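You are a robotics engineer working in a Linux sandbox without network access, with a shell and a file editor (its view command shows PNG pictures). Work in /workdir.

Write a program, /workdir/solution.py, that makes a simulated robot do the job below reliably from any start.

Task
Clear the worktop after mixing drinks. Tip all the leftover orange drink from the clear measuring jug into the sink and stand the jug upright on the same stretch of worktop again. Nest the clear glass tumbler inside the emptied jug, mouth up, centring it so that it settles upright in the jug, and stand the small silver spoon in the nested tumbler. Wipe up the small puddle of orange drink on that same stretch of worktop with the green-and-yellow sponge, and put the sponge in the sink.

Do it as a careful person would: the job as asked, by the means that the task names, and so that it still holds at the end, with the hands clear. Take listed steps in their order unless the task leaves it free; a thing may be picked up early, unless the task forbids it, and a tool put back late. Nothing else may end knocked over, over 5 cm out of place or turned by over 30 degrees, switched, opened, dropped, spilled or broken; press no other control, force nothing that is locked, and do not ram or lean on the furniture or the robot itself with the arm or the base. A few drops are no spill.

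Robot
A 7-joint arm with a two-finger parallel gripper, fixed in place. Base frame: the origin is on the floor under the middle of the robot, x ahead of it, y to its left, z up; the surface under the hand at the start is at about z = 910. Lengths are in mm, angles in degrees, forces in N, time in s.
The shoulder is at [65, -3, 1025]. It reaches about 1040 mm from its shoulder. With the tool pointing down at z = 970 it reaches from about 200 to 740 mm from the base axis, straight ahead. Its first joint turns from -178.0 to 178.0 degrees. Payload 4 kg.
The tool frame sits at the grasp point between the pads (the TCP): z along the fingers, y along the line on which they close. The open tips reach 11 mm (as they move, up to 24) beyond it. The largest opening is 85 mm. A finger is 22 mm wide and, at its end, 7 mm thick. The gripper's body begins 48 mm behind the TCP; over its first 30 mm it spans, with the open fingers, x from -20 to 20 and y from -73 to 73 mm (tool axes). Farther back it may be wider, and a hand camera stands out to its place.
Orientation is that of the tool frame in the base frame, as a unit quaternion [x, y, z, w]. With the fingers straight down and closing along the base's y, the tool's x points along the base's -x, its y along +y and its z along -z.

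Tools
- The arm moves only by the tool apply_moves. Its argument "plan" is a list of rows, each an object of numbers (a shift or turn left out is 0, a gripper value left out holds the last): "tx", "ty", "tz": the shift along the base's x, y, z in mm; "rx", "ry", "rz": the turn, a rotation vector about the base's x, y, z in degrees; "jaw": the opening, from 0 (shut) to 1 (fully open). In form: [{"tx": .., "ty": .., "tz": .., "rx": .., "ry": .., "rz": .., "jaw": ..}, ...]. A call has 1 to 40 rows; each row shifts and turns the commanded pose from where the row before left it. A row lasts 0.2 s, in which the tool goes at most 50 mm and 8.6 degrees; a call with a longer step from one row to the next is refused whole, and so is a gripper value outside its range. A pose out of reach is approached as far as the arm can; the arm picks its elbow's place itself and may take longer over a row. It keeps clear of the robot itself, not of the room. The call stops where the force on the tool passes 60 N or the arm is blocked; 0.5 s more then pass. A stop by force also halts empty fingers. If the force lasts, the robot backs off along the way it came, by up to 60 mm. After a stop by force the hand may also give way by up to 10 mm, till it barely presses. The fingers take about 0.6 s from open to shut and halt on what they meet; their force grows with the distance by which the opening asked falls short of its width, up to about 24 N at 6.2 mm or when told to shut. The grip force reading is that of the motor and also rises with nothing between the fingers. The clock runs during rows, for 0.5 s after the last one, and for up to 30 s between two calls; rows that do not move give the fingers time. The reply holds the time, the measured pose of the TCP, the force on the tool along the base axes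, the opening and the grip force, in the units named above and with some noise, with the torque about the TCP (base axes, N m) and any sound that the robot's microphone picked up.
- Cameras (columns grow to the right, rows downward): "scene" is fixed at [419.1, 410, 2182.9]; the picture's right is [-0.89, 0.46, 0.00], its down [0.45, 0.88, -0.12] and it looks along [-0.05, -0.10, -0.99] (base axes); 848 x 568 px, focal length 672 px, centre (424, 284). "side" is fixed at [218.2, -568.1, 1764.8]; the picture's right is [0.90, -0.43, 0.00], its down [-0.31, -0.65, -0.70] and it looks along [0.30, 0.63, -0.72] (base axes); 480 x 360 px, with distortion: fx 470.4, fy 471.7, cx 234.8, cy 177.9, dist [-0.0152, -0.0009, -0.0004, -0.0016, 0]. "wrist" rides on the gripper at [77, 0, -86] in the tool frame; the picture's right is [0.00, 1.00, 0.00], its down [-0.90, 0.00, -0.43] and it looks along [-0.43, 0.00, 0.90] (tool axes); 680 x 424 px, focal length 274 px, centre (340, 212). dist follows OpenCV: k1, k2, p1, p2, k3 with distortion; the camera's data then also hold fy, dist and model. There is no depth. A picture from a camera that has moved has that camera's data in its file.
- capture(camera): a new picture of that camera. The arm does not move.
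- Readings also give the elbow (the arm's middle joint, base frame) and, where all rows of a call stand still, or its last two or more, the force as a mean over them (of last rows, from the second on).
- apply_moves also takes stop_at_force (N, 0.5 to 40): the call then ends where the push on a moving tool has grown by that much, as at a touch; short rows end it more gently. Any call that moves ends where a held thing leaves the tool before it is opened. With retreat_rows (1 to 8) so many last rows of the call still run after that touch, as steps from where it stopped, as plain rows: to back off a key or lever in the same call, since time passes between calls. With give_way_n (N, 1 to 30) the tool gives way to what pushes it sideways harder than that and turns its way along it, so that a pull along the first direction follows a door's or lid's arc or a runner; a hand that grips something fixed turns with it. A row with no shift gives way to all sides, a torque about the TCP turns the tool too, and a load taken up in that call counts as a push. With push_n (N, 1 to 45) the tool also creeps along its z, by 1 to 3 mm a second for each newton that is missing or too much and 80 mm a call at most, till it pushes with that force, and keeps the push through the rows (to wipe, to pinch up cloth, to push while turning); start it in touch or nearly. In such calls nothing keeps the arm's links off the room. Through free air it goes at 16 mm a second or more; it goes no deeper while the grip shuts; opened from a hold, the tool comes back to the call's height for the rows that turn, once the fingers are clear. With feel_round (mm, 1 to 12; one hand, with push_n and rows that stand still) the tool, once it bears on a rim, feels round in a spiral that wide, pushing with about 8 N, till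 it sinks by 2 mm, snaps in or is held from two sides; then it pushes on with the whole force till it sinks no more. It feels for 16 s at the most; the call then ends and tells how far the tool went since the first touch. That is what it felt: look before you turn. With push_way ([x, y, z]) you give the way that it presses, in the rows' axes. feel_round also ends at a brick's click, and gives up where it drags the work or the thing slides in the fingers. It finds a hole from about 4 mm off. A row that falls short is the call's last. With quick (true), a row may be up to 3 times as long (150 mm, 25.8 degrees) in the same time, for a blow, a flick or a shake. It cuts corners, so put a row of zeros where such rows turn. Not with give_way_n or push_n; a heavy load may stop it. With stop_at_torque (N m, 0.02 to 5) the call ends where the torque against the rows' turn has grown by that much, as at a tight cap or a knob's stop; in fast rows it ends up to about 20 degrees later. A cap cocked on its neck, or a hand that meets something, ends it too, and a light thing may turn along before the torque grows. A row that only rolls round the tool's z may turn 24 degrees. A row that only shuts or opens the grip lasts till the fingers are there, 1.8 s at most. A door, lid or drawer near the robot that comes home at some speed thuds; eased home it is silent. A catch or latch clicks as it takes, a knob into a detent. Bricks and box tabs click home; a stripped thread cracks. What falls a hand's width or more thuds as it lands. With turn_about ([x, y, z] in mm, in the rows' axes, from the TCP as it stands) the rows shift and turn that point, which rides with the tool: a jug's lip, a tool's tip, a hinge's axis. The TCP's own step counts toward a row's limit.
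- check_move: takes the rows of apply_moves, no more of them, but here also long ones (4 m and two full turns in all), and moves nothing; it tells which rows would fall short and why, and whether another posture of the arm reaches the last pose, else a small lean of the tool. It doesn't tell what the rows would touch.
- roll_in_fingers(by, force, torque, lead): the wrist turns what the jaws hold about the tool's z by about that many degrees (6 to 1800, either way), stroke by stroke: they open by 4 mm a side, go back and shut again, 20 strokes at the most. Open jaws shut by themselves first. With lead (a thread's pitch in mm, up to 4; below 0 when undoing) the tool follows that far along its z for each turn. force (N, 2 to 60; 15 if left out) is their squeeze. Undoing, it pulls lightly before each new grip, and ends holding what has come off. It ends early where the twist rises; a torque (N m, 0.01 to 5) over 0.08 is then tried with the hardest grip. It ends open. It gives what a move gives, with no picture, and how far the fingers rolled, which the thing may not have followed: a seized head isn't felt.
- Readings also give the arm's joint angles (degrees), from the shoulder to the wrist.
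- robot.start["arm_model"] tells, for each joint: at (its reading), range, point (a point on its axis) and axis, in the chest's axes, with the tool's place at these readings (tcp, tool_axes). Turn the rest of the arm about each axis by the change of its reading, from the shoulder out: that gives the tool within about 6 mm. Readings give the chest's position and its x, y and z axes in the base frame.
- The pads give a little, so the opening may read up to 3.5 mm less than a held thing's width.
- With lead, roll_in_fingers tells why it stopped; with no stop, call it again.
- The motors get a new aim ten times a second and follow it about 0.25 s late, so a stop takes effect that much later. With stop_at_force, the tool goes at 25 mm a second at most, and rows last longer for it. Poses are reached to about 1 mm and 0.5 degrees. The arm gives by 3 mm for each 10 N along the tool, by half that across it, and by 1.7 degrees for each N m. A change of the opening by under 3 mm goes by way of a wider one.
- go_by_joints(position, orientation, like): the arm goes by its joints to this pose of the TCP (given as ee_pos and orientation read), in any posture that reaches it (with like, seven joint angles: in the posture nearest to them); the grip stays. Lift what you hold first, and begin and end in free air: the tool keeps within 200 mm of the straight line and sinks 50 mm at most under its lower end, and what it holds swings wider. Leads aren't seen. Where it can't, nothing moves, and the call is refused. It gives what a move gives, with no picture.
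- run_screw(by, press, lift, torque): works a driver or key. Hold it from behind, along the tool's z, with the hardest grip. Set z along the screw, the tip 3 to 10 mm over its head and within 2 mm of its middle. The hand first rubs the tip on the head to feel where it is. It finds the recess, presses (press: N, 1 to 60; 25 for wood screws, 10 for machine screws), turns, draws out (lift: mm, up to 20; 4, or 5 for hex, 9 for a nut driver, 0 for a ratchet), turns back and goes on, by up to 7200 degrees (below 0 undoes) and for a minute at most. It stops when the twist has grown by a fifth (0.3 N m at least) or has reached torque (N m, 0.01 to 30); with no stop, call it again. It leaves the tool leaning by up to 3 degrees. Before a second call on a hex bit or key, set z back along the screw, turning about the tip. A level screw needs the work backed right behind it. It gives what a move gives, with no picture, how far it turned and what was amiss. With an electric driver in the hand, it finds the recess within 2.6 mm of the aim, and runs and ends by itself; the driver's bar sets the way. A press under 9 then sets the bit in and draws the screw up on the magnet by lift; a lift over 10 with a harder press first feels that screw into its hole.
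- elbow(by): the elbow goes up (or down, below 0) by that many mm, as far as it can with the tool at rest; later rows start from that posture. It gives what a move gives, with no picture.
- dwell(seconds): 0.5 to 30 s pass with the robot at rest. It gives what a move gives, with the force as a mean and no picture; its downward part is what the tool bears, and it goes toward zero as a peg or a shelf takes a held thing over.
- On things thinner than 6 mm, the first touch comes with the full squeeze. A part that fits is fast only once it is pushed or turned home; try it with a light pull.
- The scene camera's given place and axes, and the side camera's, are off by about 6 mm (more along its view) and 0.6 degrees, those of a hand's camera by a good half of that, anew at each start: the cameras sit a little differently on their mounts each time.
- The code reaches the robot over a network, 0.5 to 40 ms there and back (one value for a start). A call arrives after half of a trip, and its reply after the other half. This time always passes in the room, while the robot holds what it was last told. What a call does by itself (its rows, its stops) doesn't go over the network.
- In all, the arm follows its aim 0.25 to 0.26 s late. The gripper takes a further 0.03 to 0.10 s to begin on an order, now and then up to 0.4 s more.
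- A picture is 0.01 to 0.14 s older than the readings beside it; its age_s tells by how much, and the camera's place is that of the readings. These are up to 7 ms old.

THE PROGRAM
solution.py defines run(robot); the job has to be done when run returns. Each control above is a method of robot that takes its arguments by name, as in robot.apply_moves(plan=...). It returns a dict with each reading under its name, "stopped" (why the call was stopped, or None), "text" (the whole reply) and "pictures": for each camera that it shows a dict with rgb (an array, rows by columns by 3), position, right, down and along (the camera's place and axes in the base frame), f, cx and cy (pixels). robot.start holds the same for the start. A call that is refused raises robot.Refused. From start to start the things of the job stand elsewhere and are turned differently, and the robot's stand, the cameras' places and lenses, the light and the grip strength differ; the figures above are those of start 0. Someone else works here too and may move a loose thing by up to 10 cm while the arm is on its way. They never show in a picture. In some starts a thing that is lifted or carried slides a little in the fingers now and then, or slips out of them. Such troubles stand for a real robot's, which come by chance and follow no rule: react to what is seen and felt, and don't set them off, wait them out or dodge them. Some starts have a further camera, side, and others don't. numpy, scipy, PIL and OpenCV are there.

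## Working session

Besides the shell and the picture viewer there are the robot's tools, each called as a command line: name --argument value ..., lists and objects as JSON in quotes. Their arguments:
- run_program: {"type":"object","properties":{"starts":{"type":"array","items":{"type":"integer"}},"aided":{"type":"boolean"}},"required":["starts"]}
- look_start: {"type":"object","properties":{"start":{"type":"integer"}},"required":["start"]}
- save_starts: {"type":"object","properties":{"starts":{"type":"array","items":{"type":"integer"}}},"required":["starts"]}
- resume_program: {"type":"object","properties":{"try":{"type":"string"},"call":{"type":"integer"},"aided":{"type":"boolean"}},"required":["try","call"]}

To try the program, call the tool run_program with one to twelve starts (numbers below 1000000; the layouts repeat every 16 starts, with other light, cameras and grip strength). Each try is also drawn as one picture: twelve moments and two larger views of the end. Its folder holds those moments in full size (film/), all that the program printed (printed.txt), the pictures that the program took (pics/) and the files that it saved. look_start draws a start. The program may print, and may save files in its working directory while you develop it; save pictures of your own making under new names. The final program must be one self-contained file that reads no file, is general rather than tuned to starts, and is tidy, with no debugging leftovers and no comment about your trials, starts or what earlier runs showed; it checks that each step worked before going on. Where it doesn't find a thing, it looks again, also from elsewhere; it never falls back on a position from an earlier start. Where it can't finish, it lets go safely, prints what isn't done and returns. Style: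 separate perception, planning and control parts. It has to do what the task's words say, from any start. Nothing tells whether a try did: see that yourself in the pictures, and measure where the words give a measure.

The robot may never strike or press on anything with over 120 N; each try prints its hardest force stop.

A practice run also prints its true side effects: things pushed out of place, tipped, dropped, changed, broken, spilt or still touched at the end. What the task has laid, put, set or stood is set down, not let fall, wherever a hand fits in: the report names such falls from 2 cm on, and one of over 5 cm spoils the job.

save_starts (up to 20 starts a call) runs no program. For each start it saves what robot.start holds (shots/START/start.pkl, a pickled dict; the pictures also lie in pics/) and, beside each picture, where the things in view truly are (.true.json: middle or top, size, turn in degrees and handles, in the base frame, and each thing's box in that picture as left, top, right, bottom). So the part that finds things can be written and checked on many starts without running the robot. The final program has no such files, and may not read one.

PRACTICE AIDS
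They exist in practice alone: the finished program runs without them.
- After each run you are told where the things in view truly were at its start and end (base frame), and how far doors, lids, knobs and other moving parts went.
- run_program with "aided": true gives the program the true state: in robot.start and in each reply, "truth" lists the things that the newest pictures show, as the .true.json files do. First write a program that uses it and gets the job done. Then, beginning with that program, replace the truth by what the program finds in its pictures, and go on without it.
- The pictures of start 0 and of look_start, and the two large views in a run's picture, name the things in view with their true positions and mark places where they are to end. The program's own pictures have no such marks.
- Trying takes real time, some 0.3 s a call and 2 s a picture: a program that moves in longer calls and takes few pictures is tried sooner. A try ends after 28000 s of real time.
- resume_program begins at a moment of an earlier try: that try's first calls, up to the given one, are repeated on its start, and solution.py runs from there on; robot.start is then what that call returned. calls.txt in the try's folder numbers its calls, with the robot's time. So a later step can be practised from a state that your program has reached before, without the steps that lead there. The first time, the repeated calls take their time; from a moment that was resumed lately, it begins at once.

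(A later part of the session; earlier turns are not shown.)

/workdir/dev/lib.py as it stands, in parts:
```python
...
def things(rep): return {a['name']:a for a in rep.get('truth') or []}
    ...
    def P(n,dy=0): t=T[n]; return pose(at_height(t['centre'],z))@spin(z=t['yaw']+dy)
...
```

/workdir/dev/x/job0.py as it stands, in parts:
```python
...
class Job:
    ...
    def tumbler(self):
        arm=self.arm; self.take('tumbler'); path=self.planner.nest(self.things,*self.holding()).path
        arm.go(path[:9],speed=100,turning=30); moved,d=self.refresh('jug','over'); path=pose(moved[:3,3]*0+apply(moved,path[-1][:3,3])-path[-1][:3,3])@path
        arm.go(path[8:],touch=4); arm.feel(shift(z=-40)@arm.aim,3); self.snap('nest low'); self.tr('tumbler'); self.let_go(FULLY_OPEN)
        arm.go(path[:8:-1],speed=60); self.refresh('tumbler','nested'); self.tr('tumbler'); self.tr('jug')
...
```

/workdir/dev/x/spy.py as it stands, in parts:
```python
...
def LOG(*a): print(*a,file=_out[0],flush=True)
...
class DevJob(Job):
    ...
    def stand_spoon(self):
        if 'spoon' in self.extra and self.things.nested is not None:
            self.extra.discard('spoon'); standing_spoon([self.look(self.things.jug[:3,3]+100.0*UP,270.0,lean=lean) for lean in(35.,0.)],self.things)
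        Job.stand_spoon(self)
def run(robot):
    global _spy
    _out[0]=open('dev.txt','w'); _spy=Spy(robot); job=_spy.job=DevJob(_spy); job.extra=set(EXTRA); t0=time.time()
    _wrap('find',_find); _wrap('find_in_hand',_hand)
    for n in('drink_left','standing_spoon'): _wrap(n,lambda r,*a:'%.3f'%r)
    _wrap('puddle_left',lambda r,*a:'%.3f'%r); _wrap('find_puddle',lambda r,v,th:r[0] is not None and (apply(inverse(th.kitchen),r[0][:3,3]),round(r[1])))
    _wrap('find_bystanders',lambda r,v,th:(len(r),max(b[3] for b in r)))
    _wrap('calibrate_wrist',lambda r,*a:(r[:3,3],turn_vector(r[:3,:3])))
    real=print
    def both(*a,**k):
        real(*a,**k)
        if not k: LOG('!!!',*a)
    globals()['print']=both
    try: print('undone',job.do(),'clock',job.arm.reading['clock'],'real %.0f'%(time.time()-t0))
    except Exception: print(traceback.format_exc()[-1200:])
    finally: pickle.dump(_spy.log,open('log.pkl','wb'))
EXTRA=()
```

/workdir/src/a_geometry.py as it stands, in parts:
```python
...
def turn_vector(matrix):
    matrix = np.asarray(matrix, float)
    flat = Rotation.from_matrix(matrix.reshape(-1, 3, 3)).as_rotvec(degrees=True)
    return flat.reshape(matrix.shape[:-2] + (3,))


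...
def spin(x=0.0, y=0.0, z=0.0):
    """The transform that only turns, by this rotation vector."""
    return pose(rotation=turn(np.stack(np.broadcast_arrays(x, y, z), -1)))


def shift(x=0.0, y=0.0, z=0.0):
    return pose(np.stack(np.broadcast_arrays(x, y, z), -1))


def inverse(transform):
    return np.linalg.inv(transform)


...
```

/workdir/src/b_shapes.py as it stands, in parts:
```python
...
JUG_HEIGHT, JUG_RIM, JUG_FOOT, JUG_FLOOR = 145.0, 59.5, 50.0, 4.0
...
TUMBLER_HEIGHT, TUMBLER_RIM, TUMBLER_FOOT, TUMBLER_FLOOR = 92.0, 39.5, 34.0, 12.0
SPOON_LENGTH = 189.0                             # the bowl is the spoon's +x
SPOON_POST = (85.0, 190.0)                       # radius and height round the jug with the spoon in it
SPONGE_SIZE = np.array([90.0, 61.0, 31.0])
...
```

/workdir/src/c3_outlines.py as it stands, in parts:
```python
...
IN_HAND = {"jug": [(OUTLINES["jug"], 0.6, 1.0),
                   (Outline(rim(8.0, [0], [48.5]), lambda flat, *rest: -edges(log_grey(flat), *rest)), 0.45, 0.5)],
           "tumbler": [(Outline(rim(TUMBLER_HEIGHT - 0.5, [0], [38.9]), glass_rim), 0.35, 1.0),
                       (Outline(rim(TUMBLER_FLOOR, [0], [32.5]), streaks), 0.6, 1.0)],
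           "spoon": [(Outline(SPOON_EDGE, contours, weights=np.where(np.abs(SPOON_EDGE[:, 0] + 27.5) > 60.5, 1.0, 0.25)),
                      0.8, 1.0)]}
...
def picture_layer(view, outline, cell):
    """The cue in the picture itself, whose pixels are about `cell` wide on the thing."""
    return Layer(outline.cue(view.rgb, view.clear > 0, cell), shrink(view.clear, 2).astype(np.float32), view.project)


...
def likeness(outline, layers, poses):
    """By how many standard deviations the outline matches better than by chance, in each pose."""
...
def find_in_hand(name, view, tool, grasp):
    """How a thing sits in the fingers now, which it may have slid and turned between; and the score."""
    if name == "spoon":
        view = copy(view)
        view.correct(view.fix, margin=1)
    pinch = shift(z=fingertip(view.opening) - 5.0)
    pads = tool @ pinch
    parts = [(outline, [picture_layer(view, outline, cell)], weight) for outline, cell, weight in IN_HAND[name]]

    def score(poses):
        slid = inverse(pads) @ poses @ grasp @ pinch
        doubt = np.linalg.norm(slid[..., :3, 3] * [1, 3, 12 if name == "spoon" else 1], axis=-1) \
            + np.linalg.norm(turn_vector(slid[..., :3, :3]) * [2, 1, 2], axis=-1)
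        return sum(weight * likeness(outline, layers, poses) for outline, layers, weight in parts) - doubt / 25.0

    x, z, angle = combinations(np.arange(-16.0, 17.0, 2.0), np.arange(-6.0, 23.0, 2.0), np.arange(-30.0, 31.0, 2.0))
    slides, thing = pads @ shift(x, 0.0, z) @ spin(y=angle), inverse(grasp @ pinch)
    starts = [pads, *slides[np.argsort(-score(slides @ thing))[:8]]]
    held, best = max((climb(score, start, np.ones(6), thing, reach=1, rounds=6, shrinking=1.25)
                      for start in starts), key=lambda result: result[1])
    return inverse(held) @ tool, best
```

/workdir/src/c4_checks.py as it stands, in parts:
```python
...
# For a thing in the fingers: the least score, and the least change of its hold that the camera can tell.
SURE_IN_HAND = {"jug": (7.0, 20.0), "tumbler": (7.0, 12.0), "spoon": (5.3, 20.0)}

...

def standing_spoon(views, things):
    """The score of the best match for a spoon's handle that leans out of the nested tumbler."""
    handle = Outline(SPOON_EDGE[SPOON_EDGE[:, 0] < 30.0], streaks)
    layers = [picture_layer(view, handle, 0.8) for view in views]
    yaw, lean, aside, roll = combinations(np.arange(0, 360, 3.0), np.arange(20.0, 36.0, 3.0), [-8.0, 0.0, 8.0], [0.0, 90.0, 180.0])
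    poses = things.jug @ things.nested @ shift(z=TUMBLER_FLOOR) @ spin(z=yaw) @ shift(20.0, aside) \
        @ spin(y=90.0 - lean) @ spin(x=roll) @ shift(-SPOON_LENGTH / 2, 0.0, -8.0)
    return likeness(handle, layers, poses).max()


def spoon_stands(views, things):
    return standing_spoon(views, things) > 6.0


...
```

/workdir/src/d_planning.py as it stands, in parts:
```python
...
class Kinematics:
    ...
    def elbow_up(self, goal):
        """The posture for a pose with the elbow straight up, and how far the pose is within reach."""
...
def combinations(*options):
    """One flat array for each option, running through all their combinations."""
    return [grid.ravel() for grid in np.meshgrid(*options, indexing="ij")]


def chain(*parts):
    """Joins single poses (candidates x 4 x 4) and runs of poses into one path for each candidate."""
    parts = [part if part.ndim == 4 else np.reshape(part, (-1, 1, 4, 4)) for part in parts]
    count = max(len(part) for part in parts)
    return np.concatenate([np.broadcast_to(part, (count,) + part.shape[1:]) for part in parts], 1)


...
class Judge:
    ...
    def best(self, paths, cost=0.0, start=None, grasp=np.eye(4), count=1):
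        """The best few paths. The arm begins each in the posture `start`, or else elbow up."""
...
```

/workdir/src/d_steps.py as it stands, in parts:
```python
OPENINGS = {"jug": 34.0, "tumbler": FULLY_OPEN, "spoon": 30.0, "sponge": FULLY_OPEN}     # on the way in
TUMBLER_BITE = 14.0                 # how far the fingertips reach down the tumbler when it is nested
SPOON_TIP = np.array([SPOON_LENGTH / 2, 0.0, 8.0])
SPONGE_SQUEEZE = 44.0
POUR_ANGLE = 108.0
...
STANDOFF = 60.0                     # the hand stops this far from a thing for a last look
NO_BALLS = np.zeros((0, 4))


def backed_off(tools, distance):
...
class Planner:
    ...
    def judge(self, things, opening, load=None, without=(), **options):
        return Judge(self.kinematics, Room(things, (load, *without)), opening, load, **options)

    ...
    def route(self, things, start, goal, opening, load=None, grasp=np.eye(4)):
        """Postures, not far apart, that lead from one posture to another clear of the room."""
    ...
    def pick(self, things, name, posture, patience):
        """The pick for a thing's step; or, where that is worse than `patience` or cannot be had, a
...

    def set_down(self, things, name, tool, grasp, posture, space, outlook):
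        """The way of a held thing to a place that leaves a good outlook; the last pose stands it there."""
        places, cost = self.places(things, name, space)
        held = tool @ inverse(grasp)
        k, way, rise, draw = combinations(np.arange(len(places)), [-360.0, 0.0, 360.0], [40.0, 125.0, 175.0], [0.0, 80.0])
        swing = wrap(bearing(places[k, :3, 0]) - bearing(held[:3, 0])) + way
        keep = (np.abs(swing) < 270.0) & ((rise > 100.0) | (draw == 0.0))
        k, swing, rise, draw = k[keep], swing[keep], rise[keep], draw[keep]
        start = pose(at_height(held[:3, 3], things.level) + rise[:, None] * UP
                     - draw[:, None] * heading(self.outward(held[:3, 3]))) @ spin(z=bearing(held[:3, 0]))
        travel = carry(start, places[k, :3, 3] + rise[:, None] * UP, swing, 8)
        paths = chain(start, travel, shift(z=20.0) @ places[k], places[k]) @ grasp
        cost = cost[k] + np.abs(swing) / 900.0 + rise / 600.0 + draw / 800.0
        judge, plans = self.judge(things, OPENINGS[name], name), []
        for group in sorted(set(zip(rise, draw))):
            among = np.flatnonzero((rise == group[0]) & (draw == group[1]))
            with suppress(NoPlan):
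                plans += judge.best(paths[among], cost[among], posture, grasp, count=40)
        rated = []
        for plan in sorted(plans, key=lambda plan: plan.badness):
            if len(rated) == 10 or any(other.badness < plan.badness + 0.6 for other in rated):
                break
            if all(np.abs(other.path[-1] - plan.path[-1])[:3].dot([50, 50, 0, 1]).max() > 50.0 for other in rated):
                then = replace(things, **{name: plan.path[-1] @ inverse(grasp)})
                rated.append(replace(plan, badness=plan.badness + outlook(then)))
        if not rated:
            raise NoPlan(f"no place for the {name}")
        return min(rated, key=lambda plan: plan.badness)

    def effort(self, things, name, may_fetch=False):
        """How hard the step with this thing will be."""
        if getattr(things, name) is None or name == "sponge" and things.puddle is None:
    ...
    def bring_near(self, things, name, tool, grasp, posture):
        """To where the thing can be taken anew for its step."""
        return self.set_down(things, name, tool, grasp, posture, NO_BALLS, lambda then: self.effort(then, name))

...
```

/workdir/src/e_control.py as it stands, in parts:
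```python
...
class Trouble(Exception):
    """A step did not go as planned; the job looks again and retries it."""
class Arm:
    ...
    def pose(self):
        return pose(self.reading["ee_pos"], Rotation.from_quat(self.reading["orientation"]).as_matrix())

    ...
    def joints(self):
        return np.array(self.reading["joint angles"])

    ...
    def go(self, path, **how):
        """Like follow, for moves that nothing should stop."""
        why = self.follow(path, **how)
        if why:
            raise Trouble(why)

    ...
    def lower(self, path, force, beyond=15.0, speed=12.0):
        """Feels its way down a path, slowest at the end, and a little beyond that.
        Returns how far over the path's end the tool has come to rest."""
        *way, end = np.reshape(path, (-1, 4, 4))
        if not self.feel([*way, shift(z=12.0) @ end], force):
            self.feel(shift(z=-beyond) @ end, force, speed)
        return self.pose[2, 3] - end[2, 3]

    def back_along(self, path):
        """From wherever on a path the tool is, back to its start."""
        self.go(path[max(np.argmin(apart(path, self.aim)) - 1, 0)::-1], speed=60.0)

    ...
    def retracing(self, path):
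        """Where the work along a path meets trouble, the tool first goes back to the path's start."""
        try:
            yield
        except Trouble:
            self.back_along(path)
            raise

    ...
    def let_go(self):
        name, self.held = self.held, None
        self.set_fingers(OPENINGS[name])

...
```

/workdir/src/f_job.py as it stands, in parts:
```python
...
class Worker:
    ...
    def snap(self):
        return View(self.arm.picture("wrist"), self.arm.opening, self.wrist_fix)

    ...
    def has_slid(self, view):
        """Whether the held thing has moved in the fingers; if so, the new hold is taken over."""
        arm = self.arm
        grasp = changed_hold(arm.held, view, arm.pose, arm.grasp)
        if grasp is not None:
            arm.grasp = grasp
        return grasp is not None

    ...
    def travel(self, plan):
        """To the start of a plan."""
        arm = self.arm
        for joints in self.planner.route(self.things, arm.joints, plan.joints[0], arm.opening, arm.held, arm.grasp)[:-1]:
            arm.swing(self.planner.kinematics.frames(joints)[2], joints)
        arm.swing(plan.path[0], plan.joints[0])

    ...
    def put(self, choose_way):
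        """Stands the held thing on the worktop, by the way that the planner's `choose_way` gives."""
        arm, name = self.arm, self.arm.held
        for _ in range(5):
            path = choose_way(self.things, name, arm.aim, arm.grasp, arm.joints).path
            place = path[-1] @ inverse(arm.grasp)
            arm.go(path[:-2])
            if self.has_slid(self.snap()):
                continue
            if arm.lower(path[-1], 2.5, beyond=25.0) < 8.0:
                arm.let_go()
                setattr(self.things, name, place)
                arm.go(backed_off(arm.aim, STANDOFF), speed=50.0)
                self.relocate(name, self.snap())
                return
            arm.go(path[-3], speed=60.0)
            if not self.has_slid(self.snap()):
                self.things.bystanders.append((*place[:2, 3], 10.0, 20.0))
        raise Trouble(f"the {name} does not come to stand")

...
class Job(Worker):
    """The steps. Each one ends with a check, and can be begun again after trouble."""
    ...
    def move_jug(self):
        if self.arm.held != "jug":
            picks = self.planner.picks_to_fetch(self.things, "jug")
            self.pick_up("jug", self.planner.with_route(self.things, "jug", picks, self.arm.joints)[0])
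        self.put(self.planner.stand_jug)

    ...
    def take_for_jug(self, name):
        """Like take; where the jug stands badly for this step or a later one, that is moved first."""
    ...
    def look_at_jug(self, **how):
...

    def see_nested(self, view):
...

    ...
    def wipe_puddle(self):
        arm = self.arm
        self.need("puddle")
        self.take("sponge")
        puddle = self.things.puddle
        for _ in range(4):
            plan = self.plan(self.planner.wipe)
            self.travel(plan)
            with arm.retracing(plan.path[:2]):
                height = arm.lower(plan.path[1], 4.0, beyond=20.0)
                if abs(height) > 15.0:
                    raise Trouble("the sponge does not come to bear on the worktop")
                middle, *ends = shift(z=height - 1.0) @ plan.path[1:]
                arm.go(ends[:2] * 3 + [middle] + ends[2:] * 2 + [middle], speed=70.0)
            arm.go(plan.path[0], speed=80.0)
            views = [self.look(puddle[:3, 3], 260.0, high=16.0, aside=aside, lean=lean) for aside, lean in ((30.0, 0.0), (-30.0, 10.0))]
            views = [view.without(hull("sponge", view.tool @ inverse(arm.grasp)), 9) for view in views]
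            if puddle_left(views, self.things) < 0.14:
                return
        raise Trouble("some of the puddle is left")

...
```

```bash
cd /workdir && cat > /tmp/e1.py <<'EOF'
import sys; sys.path.insert(0,'dev'); from sub import sub
sub('c3_outlines.py','''    parts = [(outline, [picture_layer(view, outline, cell)], weight) for outline, cell, weight in IN_HAND[name]]

    def score(poses):
        slid = inverse(pads) @ poses @ grasp @ pinch
        doubt = np.linalg.norm(slid[..., :3, 3] * [1, 3, 12 if name == "spoon" else 1], axis=-1) \\
            + np.linalg.norm(turn_vector(slid[..., :3, :3]) * [2, 1, 2], axis=-1)
''','''    parts = [(outline, [picture_layer(view, outline, cell)], weight) for outline, cell, weight in IN_HAND[name]]
    # The spoon's depth shows only in its size, which reflections blur; a change of it takes more proof.
    per_mm, per_degree = ([1, 3, 12], [2, 3, 2]) if name == "spoon" else ([1, 3, 1], [2, 1, 2])

    def score(poses):
        slid = inverse(pads) @ poses @ grasp @ pinch
        doubt = np.linalg.norm(slid[..., :3, 3] * per_mm, axis=-1) \\
            + np.linalg.norm(turn_vector(slid[..., :3, :3]) * per_degree, axis=-1)
''')
sub('c4_checks.py','"spoon": (5.3, 20.0)','"spoon": (4.8, 20.0)')
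sub('c4_checks.py','''def standing_spoon(views, things):
    """The score of the best match for a spoon's handle that leans out of the nested tumbler."""
''','''def spoon_scores(views, things):
    """How well a spoon's handle matches: leaning out of the nested tumbler, and lying across the rims."""
''')
sub('c4_checks.py','''    yaw, lean, aside, roll = combinations(np.arange(0, 360, 3.0), np.arange(20.0, 36.0, 3.0), [-8.0, 0.0, 8.0], [0.0, 90.0, 180.0])
    poses = things.jug @ things.nested @ shift(z=TUMBLER_FLOOR) @ spin(z=yaw) @ shift(20.0, aside) \\
        @ spin(y=90.0 - lean) @ spin(x=roll) @ shift(-SPOON_LENGTH / 2, 0.0, -8.0)
    return likeness(handle, layers, poses).max()


def spoon_stands(views, things):
    return standing_spoon(views, things) > 6.0
''','''    around = np.arange(0, 360, 3.0)
    yaw, lean, aside, roll = combinations(around, np.arange(20.0, 36.0, 3.0), [-8.0, 0.0, 8.0], [0.0, 90.0, 180.0])
    standing = things.jug @ things.nested @ shift(z=TUMBLER_FLOOR) @ spin(z=yaw) @ shift(20.0, aside) \\
        @ spin(y=90.0 - lean) @ spin(x=roll)
    yaw, lean, aside, roll = combinations(around, np.arange(54.0, 91.0, 4.0), np.arange(-30, 31, 10.0), [0.0, 180.0])
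    lying = things.jug @ spin(z=yaw) @ shift(-JUG_RIM, 0.0, JUG_HEIGHT) @ spin(z=aside) \\
        @ spin(y=90.0 - lean) @ spin(x=roll) @ shift(125.0)
    return [likeness(handle, layers, tips @ pose(-SPOON_TIP)).max() for tips in (standing, lying)]


def spoon_stands(views, things):
    standing, lying = spoon_scores(views, things)
    return standing > max(lying, 6.0)
''')
sub('d_steps.py','''SPOON_TIP = np.array([SPOON_LENGTH / 2, 0.0, 8.0])
''','')
sub('b_shapes.py','''SPOON_POST =''','''SPOON_TIP = np.array([SPOON_LENGTH / 2, 0.0, 8.0])
SPOON_POST =''')
sub('d_steps.py','''NO_BALLS = np.zeros((0, 4))
''','''NO_BALLS = np.zeros((0, 4))
KEPT_UPRIGHT = ("jug", "tumbler")
''')
sub('d_steps.py','''    def set_down(self, things, name, tool, grasp, posture, space, outlook):
        """The way of a held thing to a place that leaves a good outlook; the last pose stands it there."""
        places, cost = self.places(things, name, space)
        held = tool @ inverse(grasp)
''','''    def ways_upright(self, things, name, tool, grasp, posture, places, cost):
        """Ways that carry a held thing upright from where it is to one of the places."""
        held = tool @ inverse(grasp)
''')
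sub('d_steps.py','''                plans += judge.best(paths[among], cost[among], posture, grasp, count=40)
        rated = []
''','''                plans += judge.best(paths[among], cost[among], posture, grasp, count=40)
        return plans

    def ways_down(self, things, name, tool, grasp, posture, places, cost):
        """Ways that bring a held thing down onto one of the places, from over it."""
        paths = chain(shift(z=80.0) @ places, shift(z=20.0) @ places, places) @ grasp
        turning = np.abs(self.kinematics.elbow_up(paths[:, 0])[0] - posture).max(-1)
        return self.judge(things, OPENINGS[name], name).best(paths, cost + turning / 900.0, grasp=grasp, count=80)

    def set_down(self, things, name, tool, grasp, posture, space, outlook):
        """The way of a held thing to a place that leaves a good outlook; the last pose stands it there."""
        ways = self.ways_upright if name in KEPT_UPRIGHT else self.ways_down
        plans, rated = ways(things, name, tool, grasp, posture, *self.places(things, name, space)), []
''')
sub('f_job.py','''            path = choose_way(self.things, name, arm.aim, arm.grasp, arm.joints).path
            place = path[-1] @ inverse(arm.grasp)
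            arm.go(path[:-2])
''','''            plan = choose_way(self.things, name, arm.aim, arm.grasp, arm.joints)
            path, place = plan.path, plan.path[-1] @ inverse(arm.grasp)
            if name in KEPT_UPRIGHT:
                arm.go(path[:-2])
            else:
                self.travel(plan)
''')
sub('f_job.py','''        for _ in range(5):
            self.see_nested(self.look_at_jug(high=14.0, aside=25.0))
            plan = self.plan(self.planner.stand)
            self.travel(plan)
            if self.has_slid(self.snap()):
                continue
            with arm.retracing(plan.path):
                if -9.0 < arm.lower(plan.path, 1.5, beyond=14.0) < 15.0:
                    break
            arm.back_along(plan.path)
        else:
            raise Trouble("the spoon does not go into the tumbler")
        arm.let_go()
''','''        for _ in range(4):
            self.see_nested(self.look_at_jug(high=14.0, aside=25.0))
            plan = self.plan(self.planner.stand)
            self.travel(plan)
            if not self.has_slid(self.snap()):
                break
        with arm.retracing(plan.path):
            if not -9.0 < arm.lower(plan.path, 1.5, beyond=14.0) < 15.0:
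                raise Trouble("the spoon does not go into the tumbler")
        arm.let_go()
''')
EOF
python /tmp/e1.py && sed -i "s/for n in('drink_left','standing_spoon'): _wrap(n,lambda r,\*a:'%.3f'%r)/_wrap('drink_left',lambda r,*a:'%.3f'%r); _wrap('spoon_scores',lambda r,*a:'%.1f,%.1f'%tuple(r))/; s/standing_spoon(\[/spoon_scores([/" dev/x/spy.py && sed -i 's/standing_spoon/spoon_scores/' dev/digest.py && grep -n "spoon_scores" dev/x/spy.py && cat dev/tplan.py && cat dev/build.sh
```

```text
59:            self.extra.discard('spoon'); spoon_scores([self.look(self.things.jug[:3,3]+100.0*UP,270.0,lean=lean) for lean in(35.,0.)],self.things)
65:    _wrap('drink_left',lambda r,*a:'%.3f'%r); _wrap('spoon_scores',lambda r,*a:'%.1f,%.1f'%tuple(r))
from lib import *
def desc(G): z=G[:3,2]; return 't%.0f'%np.degrees(np.arccos(min(1,-z[2])))
def nudge(th,name,rng):
    for _ in range(200):
        p=pose(rng.uniform(50,100)*heading(rng.uniform(0,360)))@getattr(th,name); posts=np.array(POSTS[name],float); c=apply(p,posts[:,:1]*[1,0,0])
        if Room(th,[name]).gap(c+5*UP,posts[:,1],worktop=False)>10 and on_stone(th.kitchen,c,posts[:,1]+5).all() and (name=='sponge' or np.linalg.norm(c-th.puddle[:3,3],axis=-1).min()>60):
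            return replace(th,**{name:p})
    return th
def sim(s,th,verbose=True,rng=None,what=None):
    P=Planner(s); K=inverse(th.kitchen); out=[]; step='jug'; t0=time.time()
    q=P.view(th,None,np.eye(4),apply(th.kitchen,[390,-110,0.]),400.,roll=60.).joints[0]
    def take(name):
        nonlocal th,q
        for n in range(3):
            pick,direct=P.pick(th,name,q,2.0 if n==0 else np.inf); q=pick.joints[-1]
            if direct: out.append('%s b%.1f %s'%(name,pick.badness,desc(pick.grasp))); return pick
            sd=P.bring_near(th,name,pick.path[-1],pick.grasp,pick.joints[-1]); th=replace(th,**{name:sd.path[-1]@inverse(pick.grasp)}); q=P.kinematics.track(sd.joints[-1],backed_off(sd.path[-1],60.),4)
            out.append('FETCH b%.1f %s b%.1f'%(pick.badness,desc(pick.grasp),sd.badness))
        raise NoPlan('loop')
    def take_for_jug(name):
        nonlocal th,q
        try:
            if P.outlook(th)>=HOPELESS: raise NoPlan()
            return take(name)
        except NoPlan:
            p=P.with_route(th,'jug',P.picks_to_fetch(th,'jug'),q)[0]; sd=P.stand_jug(th,'jug',p.path[-1],p.grasp,p.joints[-1]); th=replace(th,jug=sd.path[-1]@inverse(p.grasp)); q=P.kinematics.track(sd.joints[-1],backed_off(sd.path[-1],60.),4); out.append('MOVEJUG')
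            return take(name)
    try:
        if what in ('jug','tumbler','spoon','sponge'): th=nudge(th,what,rng)
        pick=take('jug'); G=pick.grasp; pl=P.pour(th,*gather([pick])); step='stand'
        sd=P.stand_jug(th,'jug',pl.path[9],G,pl.joints[9]); th=replace(th,jug=sd.path[-1]@inverse(G)); out.append('stand b%.1f %s'%(sd.badness,apply(K,th.jug[:3,3])[:2].round())); step='tumbler'
        q=P.kinematics.track(sd.joints[-1],backed_off(sd.path[-1],60.),4)
        if what=='Tumbler': th=nudge(th,'tumbler',rng)
        pick=take_for_jug('tumbler')
        if what=='Jug': th=nudge(replace(th,tumbler=None),'jug',rng)
        try: pl=P.nest(th,*gather([pick]))
        except NoPlan:
            sd=P.bring_near(th,'tumbler',pick.path[-1],pick.grasp,pick.joints[-1]); th=replace(th,tumbler=sd.path[-1]@inverse(pick.grasp)); out.append('BACK'); pick=take_for_jug('tumbler'); pl=P.nest(th,*gather([pick]))
        q=pl.joints[8]; th=replace(th,tumbler=None,nested=np.eye(4)); step='spoon'
        if what=='Spoon': th=nudge(th,'spoon',rng)
        pick=take_for_jug('spoon'); pl=P.stand(th,*gather([replace(pick,grasp=squared(pick.grasp))])); vw=P.view(th,'spoon',pick.grasp,th.jug[:3,3]+100*UP,270.,high=14.,aside=25.); P.route(th,pick.joints[-1],vw.joints[0],12,'spoon',pick.grasp); r=P.route(th,vw.joints[0],pl.joints[0],12,'spoon',pick.grasp); th=replace(th,spoon=None,spoon_stands=True); step='sponge'
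        q=P.view(th,None,np.eye(4),th.jug[:3,3]+100*UP,270.).joints[0]
        if what=='Sponge': th=nudge(th,'sponge',rng)
        pick=take('sponge'); G=pick.grasp; w=P.wipe(th,*gather([pick])); step='wipe'; sk=P.into_sink(th,G,w.joints[-1])
        r=P.route(th,pick.joints[-1],w.joints[0],50,'sponge',G); q=w.joints[0]; step='views'
        for a,l in((30.,0.),(-30.,10.)): v=P.view(th,'sponge',G,th.puddle[:3,3],260.,high=16.,aside=a,lean=l); P.route(th,q,v.joints[0],50,'sponge',G); q=v.joints[0]
        step='sink'; P.view(th,None,G,apply(th.kitchen,[0,-40,-170]),420.); r2=P.route(th,q,sk.joints[0],50,'sponge',G); step=None
    except NoPlan as e: out.append(f'FAIL at {step}: {e}')
    if verbose or step or 'MOVEJUG' in out: print(' | '.join(out),'t%.0f'%(time.time()-t0),{n:apply(K,getattr(th,n)[:3,3])[:2].round().tolist() for n in POSTS if getattr(th,n) is not None} if step else '',flush=True)
    return step,th
if __name__=='__main__':
    if sys.argv[1:]:
        for seed in range(int(sys.argv[1]),int(sys.argv[2])):
            i=seed%16; s,T=loadshot(i); rng=np.random.default_rng(seed); what=rng.choice(['jug','Tumbler','Jug','Jug','Spoon','Sponge','Sponge'])
            print(f'[{seed} {what}]',end=' '); sim(s,true_things(T),False,rng,what)
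    else:
        for i in range(16): s,T=loadshot(i); print(i,end=' '); sim(s,true_things(T))
#!/bin/bash
# build.sh [dev]
cd /workdir
if [ "$1" = dev ]; then cat src/[a-f]*.py dev/x/spy.py > solution.py; else cat src/[a-f]*.py > solution.py; fi
python3 -m py_compile solution.py && echo built $1
```

```bash
cd /workdir && python - <<'EOF'
s=open('dev/tplan.py').read()
s=s.replace("th=replace(th,spoon=None,spoon_stands=True); step='sponge'","step='spoonback'; sd=P.bring_near(th,'spoon',pl.path[0],pick.grasp,pl.joints[0]); P.route(th,pl.joints[0],sd.joints[0],12,'spoon',pick.grasp); out.append('back b%.1f'%sd.badness); th=replace(th,spoon=None,spoon_stands=True); step='sponge'")
open('dev/tplan.py','w').write(s)
EOF
timeout 580 python dev/tplan.py
```

```text
0 jug b0.6 t30 | stand b1.8 [ 708. -146.] | tumbler b0.5 t0 | spoon b0.3 t10 | back b0.4 | sponge b0.0 t0 t11 
1 jug b0.9 t30 | stand b1.2 [ 588. -206.] | tumbler b0.4 t0 | spoon b0.3 t10 | back b0.4 | sponge b0.3 t20 t8 
2 jug b0.8 t15 | stand b1.4 [ 628. -186.] | tumbler b0.0 t0 | spoon b0.9 t10 | back b0.4 | sponge b0.2 t20 t9 
3 jug b0.7 t15 | stand b0.8 [ 648. -186.] | tumbler b0.0 t0 | spoon b0.4 t20 | back b0.4 | sponge b0.0 t0 t8 
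4 jug b1.0 t30 | stand b3.3 [368.  34.] | tumbler b0.3 t10 | FETCH b0.4 t10 b0.7 | spoon b0.5 t10 | back b0.5 | sponge b0.0 t0 t10 
5 jug b0.9 t30 | stand b2.3 [ 588. -166.] | tumbler b0.3 t10 | FETCH b0.3 t7 b0.5 | spoon b0.3 t10 | back b0.5 | sponge b0.0 t0 t9 
6 jug b0.5 t40 | stand b4.1 [ 708. -206.] | FETCH b0.3 t20 b0.7 | tumbler b0.5 t0 | spoon b0.9 t10 | back b0.5 | sponge b0.7 t40 t10 
7 jug b0.5 t30 | stand b6.8 [548. -86.] | tumbler b0.5 t0 | FETCH b0.9 t7 b0.5 | spoon b0.3 t10 | back b0.4 | sponge b0.9 t30 t10 
8 jug b0.9 t40 | stand b2.3 [ 588. -206.] | FETCH b0.6 t37 b0.2 | tumbler b0.0 t0 | spoon b0.4 t20 | back b0.4 | sponge b0.0 t0 t12 
9 jug b0.6 t40 | stand b3.4 [ 788. -206.] | FETCH b0.3 t20 b0.5 | tumbler b0.5 t0 | spoon b0.3 t10 | back b0.4 | sponge b0.0 t0 t13 
10 jug b1.4 t30 | stand b2.2 [ 648. -226.] | tumbler b0.1 t0 | spoon b1.5 t22 | back b0.4 | sponge b0.1 t10 t8 
11 jug b0.5 t30 | stand b0.8 [ 588. -206.] | tumbler b0.0 t0 | spoon b0.3 t10 | back b0.4 | sponge b0.1 t10 t8 
12 jug b0.7 t15 | stand b1.6 [ 568. -186.] | tumbler b0.1 t0 | spoon b0.3 t10 | back b0.5 | sponge b0.3 t20 t8 
13 jug b0.7 t4 | stand b0.8 [ 608. -146.] | tumbler b0.0 t0 | spoon b0.3 t10 | back b0.4 | sponge b0.2 t20 t8 
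14 jug b1.1 t30 | stand b2.9 [ 588. -106.] | FETCH b0.5 t30 b0.8 | tumbler b0.5 t0 | spoon b0.3 t10 | back b0.5 | sponge b0.0 t0 t12 
15 jug b1.4 t15 | stand b3.3 [348.  14.] | FETCH b0.3 t20 b0.8 | tumbler b0.5 t0 | spoon b0.3 t10 | back b0.4 | sponge b0.6 t0 t12 
```

```bash
cd /workdir && python - <<'EOF'
s=open('dev/x/spy.py').read()
s=s.replace("        Job.stand_spoon(self)\n","""        if 'movejug' in self.extra and self.things.nested is not None:
            self.extra.discard('movejug'); self.move_jug()
        if 'badspoon' in self.extra and self.things.nested is not None:
            self.take_for_jug('spoon'); self.extra.discard('badspoon'); a=np.random.default_rng(int(time.time())).choice([-16.,16.,-24.,24.]); LOG('!!! wrong hold by',a)
            self.arm.grasp=inverse(shift(z=21.)@spin(y=a)@shift(z=-21.)@inverse(self.arm.grasp)); self.has_slid=lambda view:False
            try: return Job.stand_spoon(self)
            finally: del self.has_slid
        Job.stand_spoon(self)
""").replace("EXTRA=()","EXTRA=('movejug','badspoon')")
open('dev/x/spy.py','w').write(s)
EOF
dev/build.sh dev
```

```text
built dev
```

run_program --starts '[79,80,81,82,83,84]' --aided true

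```text
start 79: the program ran to its end; ended at 514 s after 233 calls; force stops 0; side effects: none; picture: runs/018_start79/film.png
truly, at the start (base frame, mm): sponge middle [558.0, -321.0, 926.0]; sink bowl inside top [593.0, 200.0, 740.0], turned -90.0 degrees; measuring jug middle [522.0, -518.0, 982.0], turned -79.0 degrees; sink bowl middle [594.0, 200.0, 752.0], turned -90.0 degrees; right sink unit worktop top [588.0, -447.0, 910.0], turned -90.0 degrees; tumbler middle [680.0, -404.0, 956.0], turned -155.0 degrees; spoon middle [324.0, -440.0, 919.0], turned 86.0 degrees; tap spout middle [750.0, 200.0, 1182.0], turned to 0.0 degrees (shut 0.0, open 60.0)
truly, at the end (base frame, mm): sponge middle [554.0, 90.0, 756.0]; sink bowl inside top [593.0, 200.0, 740.0], turned -90.0 degrees; measuring jug middle [628.0, -163.0, 982.0], turned -75.0 degrees; sink bowl middle [594.0, 200.0, 752.0], turned -90.0 degrees; right sink unit worktop top [588.0, -447.0, 910.0], turned -90.0 degrees; tumbler middle [623.0, -147.0, 960.0], turned -164.0 degrees; spoon middle [634.0, -166.0, 1006.0], turned 120.0 degrees; tap spout middle [750.0, 200.0, 1182.0], turned to 0.0 degrees (shut 0.0, open 60.0); tap lever middle [828.0, 140.0, 982.0], turned to -0.0 degrees (shut 0.0, open 40.0); plug middle [822.0, 390.0, 926.0], turned -90.0 degrees
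truly, parts that move: tap spout turns from 0 (shut) to 60 (open) degrees: 0 at the start, 0 to 0 on the way, 0 at the end; tap lever turns from 0 (shut) to 40 (open) degrees: -0 at the start, -0 to -0 on the way, -0 at the end
Trouble: the jug has moved
Trouble: the spoon slipped out of the fingers
Trouble: the nested is not to be seen
undone [] clock 514.0 real 1148

start 80: the program ran to its end; ended at 425 s after 194 calls; force stops 0; side effects: none; picture: runs/018_start80/film.png
truly, at the start (base frame, mm): sponge middle [521.0, 322.0, 926.0]; sink bowl inside top [242.0, 596.0, 740.0], turned -45.0 degrees; measuring jug middle [771.0, 85.0, 982.0], turned -110.0 degrees; sink bowl middle [243.0, 597.0, 752.0], turned -45.0 degrees; right sink unit worktop top [697.0, 135.0, 910.0], turned -45.0 degrees; tumbler middle [582.0, 115.0, 956.0], turned 133.0 degrees; spoon middle [520.0, -39.0, 919.0], turned -50.0 degrees
truly, at the end (base frame, mm): sponge middle [295.0, 494.0, 756.0]; sink bowl inside top [242.0, 596.0, 740.0], turned -45.0 degrees; measuring jug middle [586.0, 119.0, 982.0], turned -76.0 degrees; sink bowl middle [243.0, 597.0, 752.0], turned -45.0 degrees; right sink unit worktop top [697.0, 135.0, 910.0], turned -45.0 degrees; tumbler middle [582.0, 134.0, 960.0], turned 146.0 degrees; spoon middle [598.0, 121.0, 1006.0], turned 134.0 degrees; tap spout middle [353.0, 707.0, 1182.0], turned to 0.0 degrees (shut 0.0, open 60.0); tap lever middle [451.0, 720.0, 982.0], turned to -0.0 degrees (shut 0.0, open 40.0); plug middle [270.0, 892.0, 926.0], turned -45.0 degrees
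truly, parts that move: sink unit cupboard drawer slides from 0 (shut) to 475 (open) mm: 0 at the start, 0 to 0 on the way, 0 at the end; tap spout turns from 0 (shut) to 60 (open) degrees: 0 at the start, 0 to 0 on the way, 0 at the end; tap lever turns from 0 (shut) to 40 (open) degrees: -0 at the start, -0 to -0 on the way, -0 at the end; right sink unit sink cupboard door turns from 0 (shut) to 94 (open) degrees: 0 at the start, 0 to 0 on the way, 0 at the end
Trouble: the spoon slipped out of the fingers
undone [] clock 424.8 real 1059

start 81: the program ran to its end; ended at 427 s after 197 calls; force stops 0; side effects: none; picture: runs/018_start81/film.png
truly, at the start (base frame, mm): sponge middle [670.0, 450.0, 926.0]; sink bowl inside top [242.0, 667.0, 740.0], turned -45.0 degrees; measuring jug middle [773.0, 265.0, 982.0], turned -45.0 degrees; sink bowl middle [243.0, 668.0, 752.0], turned -45.0 degrees; right sink unit worktop top [697.0, 206.0, 910.0], turned -45.0 degrees; tumbler middle [646.0, 214.0, 956.0], turned 125.0 degrees; spoon middle [688.0, 77.0, 919.0], turned 61.0 degrees
truly, at the end (base frame, mm): sponge middle [296.0, 565.0, 756.0]; sink bowl inside top [242.0, 667.0, 740.0], turned -45.0 degrees; measuring jug middle [532.0, 106.0, 982.0], turned -75.0 degrees; sink bowl middle [243.0, 668.0, 752.0], turned -45.0 degrees; right sink unit worktop top [697.0, 206.0, 910.0], turned -45.0 degrees; tumbler middle [526.0, 122.0, 960.0], turned 118.0 degrees; spoon middle [550.0, 112.0, 1009.0], turned 130.0 degrees; tap spout middle [353.0, 778.0, 1182.0], turned to 0.0 degrees (shut 0.0, open 60.0); tap lever middle [451.0, 791.0, 982.0], turned to -0.0 degrees (shut 0.0, open 40.0); plug middle [270.0, 963.0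, 926.0], turned -45.0 degrees
truly, parts that move: sink unit cupboard drawer slides from 0 (shut) to 475 (open) mm: 0 at the start, 0 to 0 on the way, 0 at the end; tap spout turns from 0 (shut) to 60 (open) degrees: 0 at the start, 0 to 0 on the way, 0 at the end; tap lever turns from 0 (shut) to 40 (open) degrees: -0 at the start, -0 to -0 on the way, -0 at the end; right sink unit sink cupboard door turns from 0 (shut) to 94 (open) degrees: 0 at the start, 0 to 0 on the way, 0 at the end
Trouble: the spoon slipped out of the fingers
undone [] clock 427.3 real 1053

start 82: the program ran to its end; ended at 442 s after 196 calls; force stops 0; side effects: none; picture: runs/018_start82/film.png
truly, at the start (base frame, mm): sponge middle [616.0, 421.0, 926.0]; sink bowl inside top [207.0, 631.0, 740.0], turned -45.0 degrees; measuring jug middle [682.0, 110.0, 982.0], turned 17.0 degrees; sink bowl middle [208.0, 633.0, 752.0], turned -45.0 degrees; right sink unit worktop top [661.0, 170.0, 910.0], turned -45.0 degrees; tumbler middle [549.0, 222.0, 956.0], turned 170.0 degrees; spoon middle [569.0, -64.0, 919.0], turned -177.0 degrees; tap spout middle [318.0, 743.0, 1182.0], turned to 0.0 degrees (shut 0.0, open 60.0)
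truly, at the end (base frame, mm): sponge middle [263.0, 530.0, 756.0]; sink bowl inside top [207.0, 631.0, 740.0], turned -45.0 degrees; measuring jug middle [547.0, 128.0, 982.0], turned 104.0 degrees; sink bowl middle [208.0, 633.0, 752.0], turned -45.0 degrees; right sink unit worktop top [661.0, 170.0, 910.0], turned -45.0 degrees; tumbler middle [549.0, 110.0, 960.0], turned 140.0 degrees; spoon middle [555.0, 134.0, 1008.0], turned -122.0 degrees; tap spout middle [318.0, 743.0, 1182.0], turned to 0.0 degrees (shut 0.0, open 60.0); tap lever middle [415.0, 756.0, 982.0], turned to -0.0 degrees (shut 0.0, open 40.0); plug middle [235.0, 928.0, 926.0], turned -45.0 degrees
truly, parts that move: tap spout turns from 0 (shut) to 60 (open) degrees: 0 at the start, 0 to 0 on the way, 0 at the end; sink unit cupboard drawer slides from 0 (shut) to 475 (open) mm: 0 at the start, 0 to 0 on the way, 0 at the end; tap lever turns from 0 (shut) to 40 (open) degrees: -0 at the start, -0 to -0 on the way, -0 at the end; right sink unit sink cupboard door turns from 0 (shut) to 94 (open) degrees: 0 at the start, 0 to 0 on the way, 0 at the end
Trouble: the spoon slipped out of the fingers
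undone [] clock 441.7 real 1078

start 83: the program ran to its end; ended at 533 s after 237 calls; force stops 0; side effects: none; picture: runs/018_start83/film.png
truly, at the start (base frame, mm): sponge middle [653.0, -104.0, 926.0]; sink bowl inside top [543.0, 250.0, 740.0], turned -90.0 degrees; measuring jug middle [555.0, -404.0, 982.0], turned -1.0 degrees; sink bowl middle [545.0, 250.0, 752.0], turned -90.0 degrees; right sink unit worktop top [538.0, -398.0, 910.0], turned -90.0 degrees; tumbler middle [429.0, -264.0, 956.0], turned -161.0 degrees; spoon middle [431.0, -682.0, 919.0], turned -51.0 degrees
truly, at the end (base frame, mm): sponge middle [505.0, 141.0, 756.0]; sink bowl inside top [543.0, 250.0, 740.0], turned -90.0 degrees; measuring jug middle [392.0, -376.0, 982.0], turned 6.0 degrees; sink bowl middle [545.0, 250.0, 752.0], turned -90.0 degrees; right sink unit worktop top [538.0, -398.0, 910.0], turned -90.0 degrees; tumbler middle [377.0, -376.0, 960.0], turned -152.0 degrees; spoon middle [399.0, -377.0, 1007.0], turned 159.0 degrees; tap spout middle [700.0, 250.0, 1182.0], turned to 0.0 degrees (shut 0.0, open 60.0); tap lever middle [778.0, 190.0, 982.0], turned to -0.0 degrees (shut 0.0, open 40.0); plug middle [772.0, 440.0, 926.0], turned -90.0 degrees
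truly, parts that move: sink unit cupboard drawer slides from 0 (shut) to 475 (open) mm: 0 at the start, 0 to 0 on the way, 0 at the end; tap spout turns from 0 (shut) to 60 (open) degrees: 0 at the start, 0 to 0 on the way, 0 at the end; tap lever turns from 0 (shut) to 40 (open) degrees: -0 at the start, -0 to -0 on the way, -0 at the end
Trouble: the spoon slipped out of the fingers
Trouble: the spoon is not where it was
Trouble: the spoon is not where it was
undone [] clock 532.9 real 1225

start 84: the program ran to its end; ended at 576 s after 248 calls; force stops 0; side effects: none; picture: runs/018_start84/film.png
truly, at the start (base frame, mm): sponge middle [399.0, -347.0, 926.0]; sink bowl inside top [543.0, 200.0, 740.0], turned -90.0 degrees; measuring jug middle [606.0, -542.0, 982.0], turned 9.0 degrees; sink bowl middle [545.0, 200.0, 752.0], turned -90.0 degrees; right sink unit worktop top [538.0, -448.0, 910.0], turned -90.0 degrees; tumbler middle [620.0, -344.0, 956.0], turned 129.0 degrees; spoon middle [391.0, -611.0, 919.0], turned 82.0 degrees; tap spout middle [700.0, 200.0, 1182.0], turned to 0.0 degrees (shut 0.0, open 60.0)
truly, at the end (base frame, mm): sponge middle [509.0, 88.0, 756.0]; sink bowl inside top [543.0, 200.0, 740.0], turned -90.0 degrees; measuring jug middle [566.0, -195.0, 982.0], turned 97.0 degrees; sink bowl middle [545.0, 200.0, 752.0], turned -90.0 degrees; right sink unit worktop top [538.0, -448.0, 910.0], turned -90.0 degrees; tumbler middle [571.0, -211.0, 960.0], turned 128.0 degrees; spoon middle [278.0, -181.0, 919.0], turned 70.0 degrees; tap spout middle [700.0, 200.0, 1182.0], turned to 0.0 degrees (shut 0.0, open 60.0); tap lever middle [778.0, 140.0, 982.0], turned to -0.0 degrees (shut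 0.0, open 40.0); plug middle [772.0, 390.0, 926.0], turned -90.0 degrees
truly, parts that move: tap spout turns from 0 (shut) to 60 (open) degrees: 0 at the start, 0 to 0 on the way, 0 at the end; sink unit cupboard drawer slides from 0 (shut) to 475 (open) mm: 0 at the start, 0 to 0 on the way, 0 at the end; tap lever turns from 0 (shut) to 40 (open) degrees: -0 at the start, -0 to -0 on the way, -0 at the end; right sink unit sink cupboard door turns from 0 (shut) to 94 (open) degrees: 0 at the start, 0 to 0 on the way, 0 at the end
Trouble: the spoon is not where it was
Trouble: the spoon slipped out of the fingers
Trouble: the spoon is not to be seen
Trouble: the spoon is not to be seen
undone [] clock 575.5 real 1253
```

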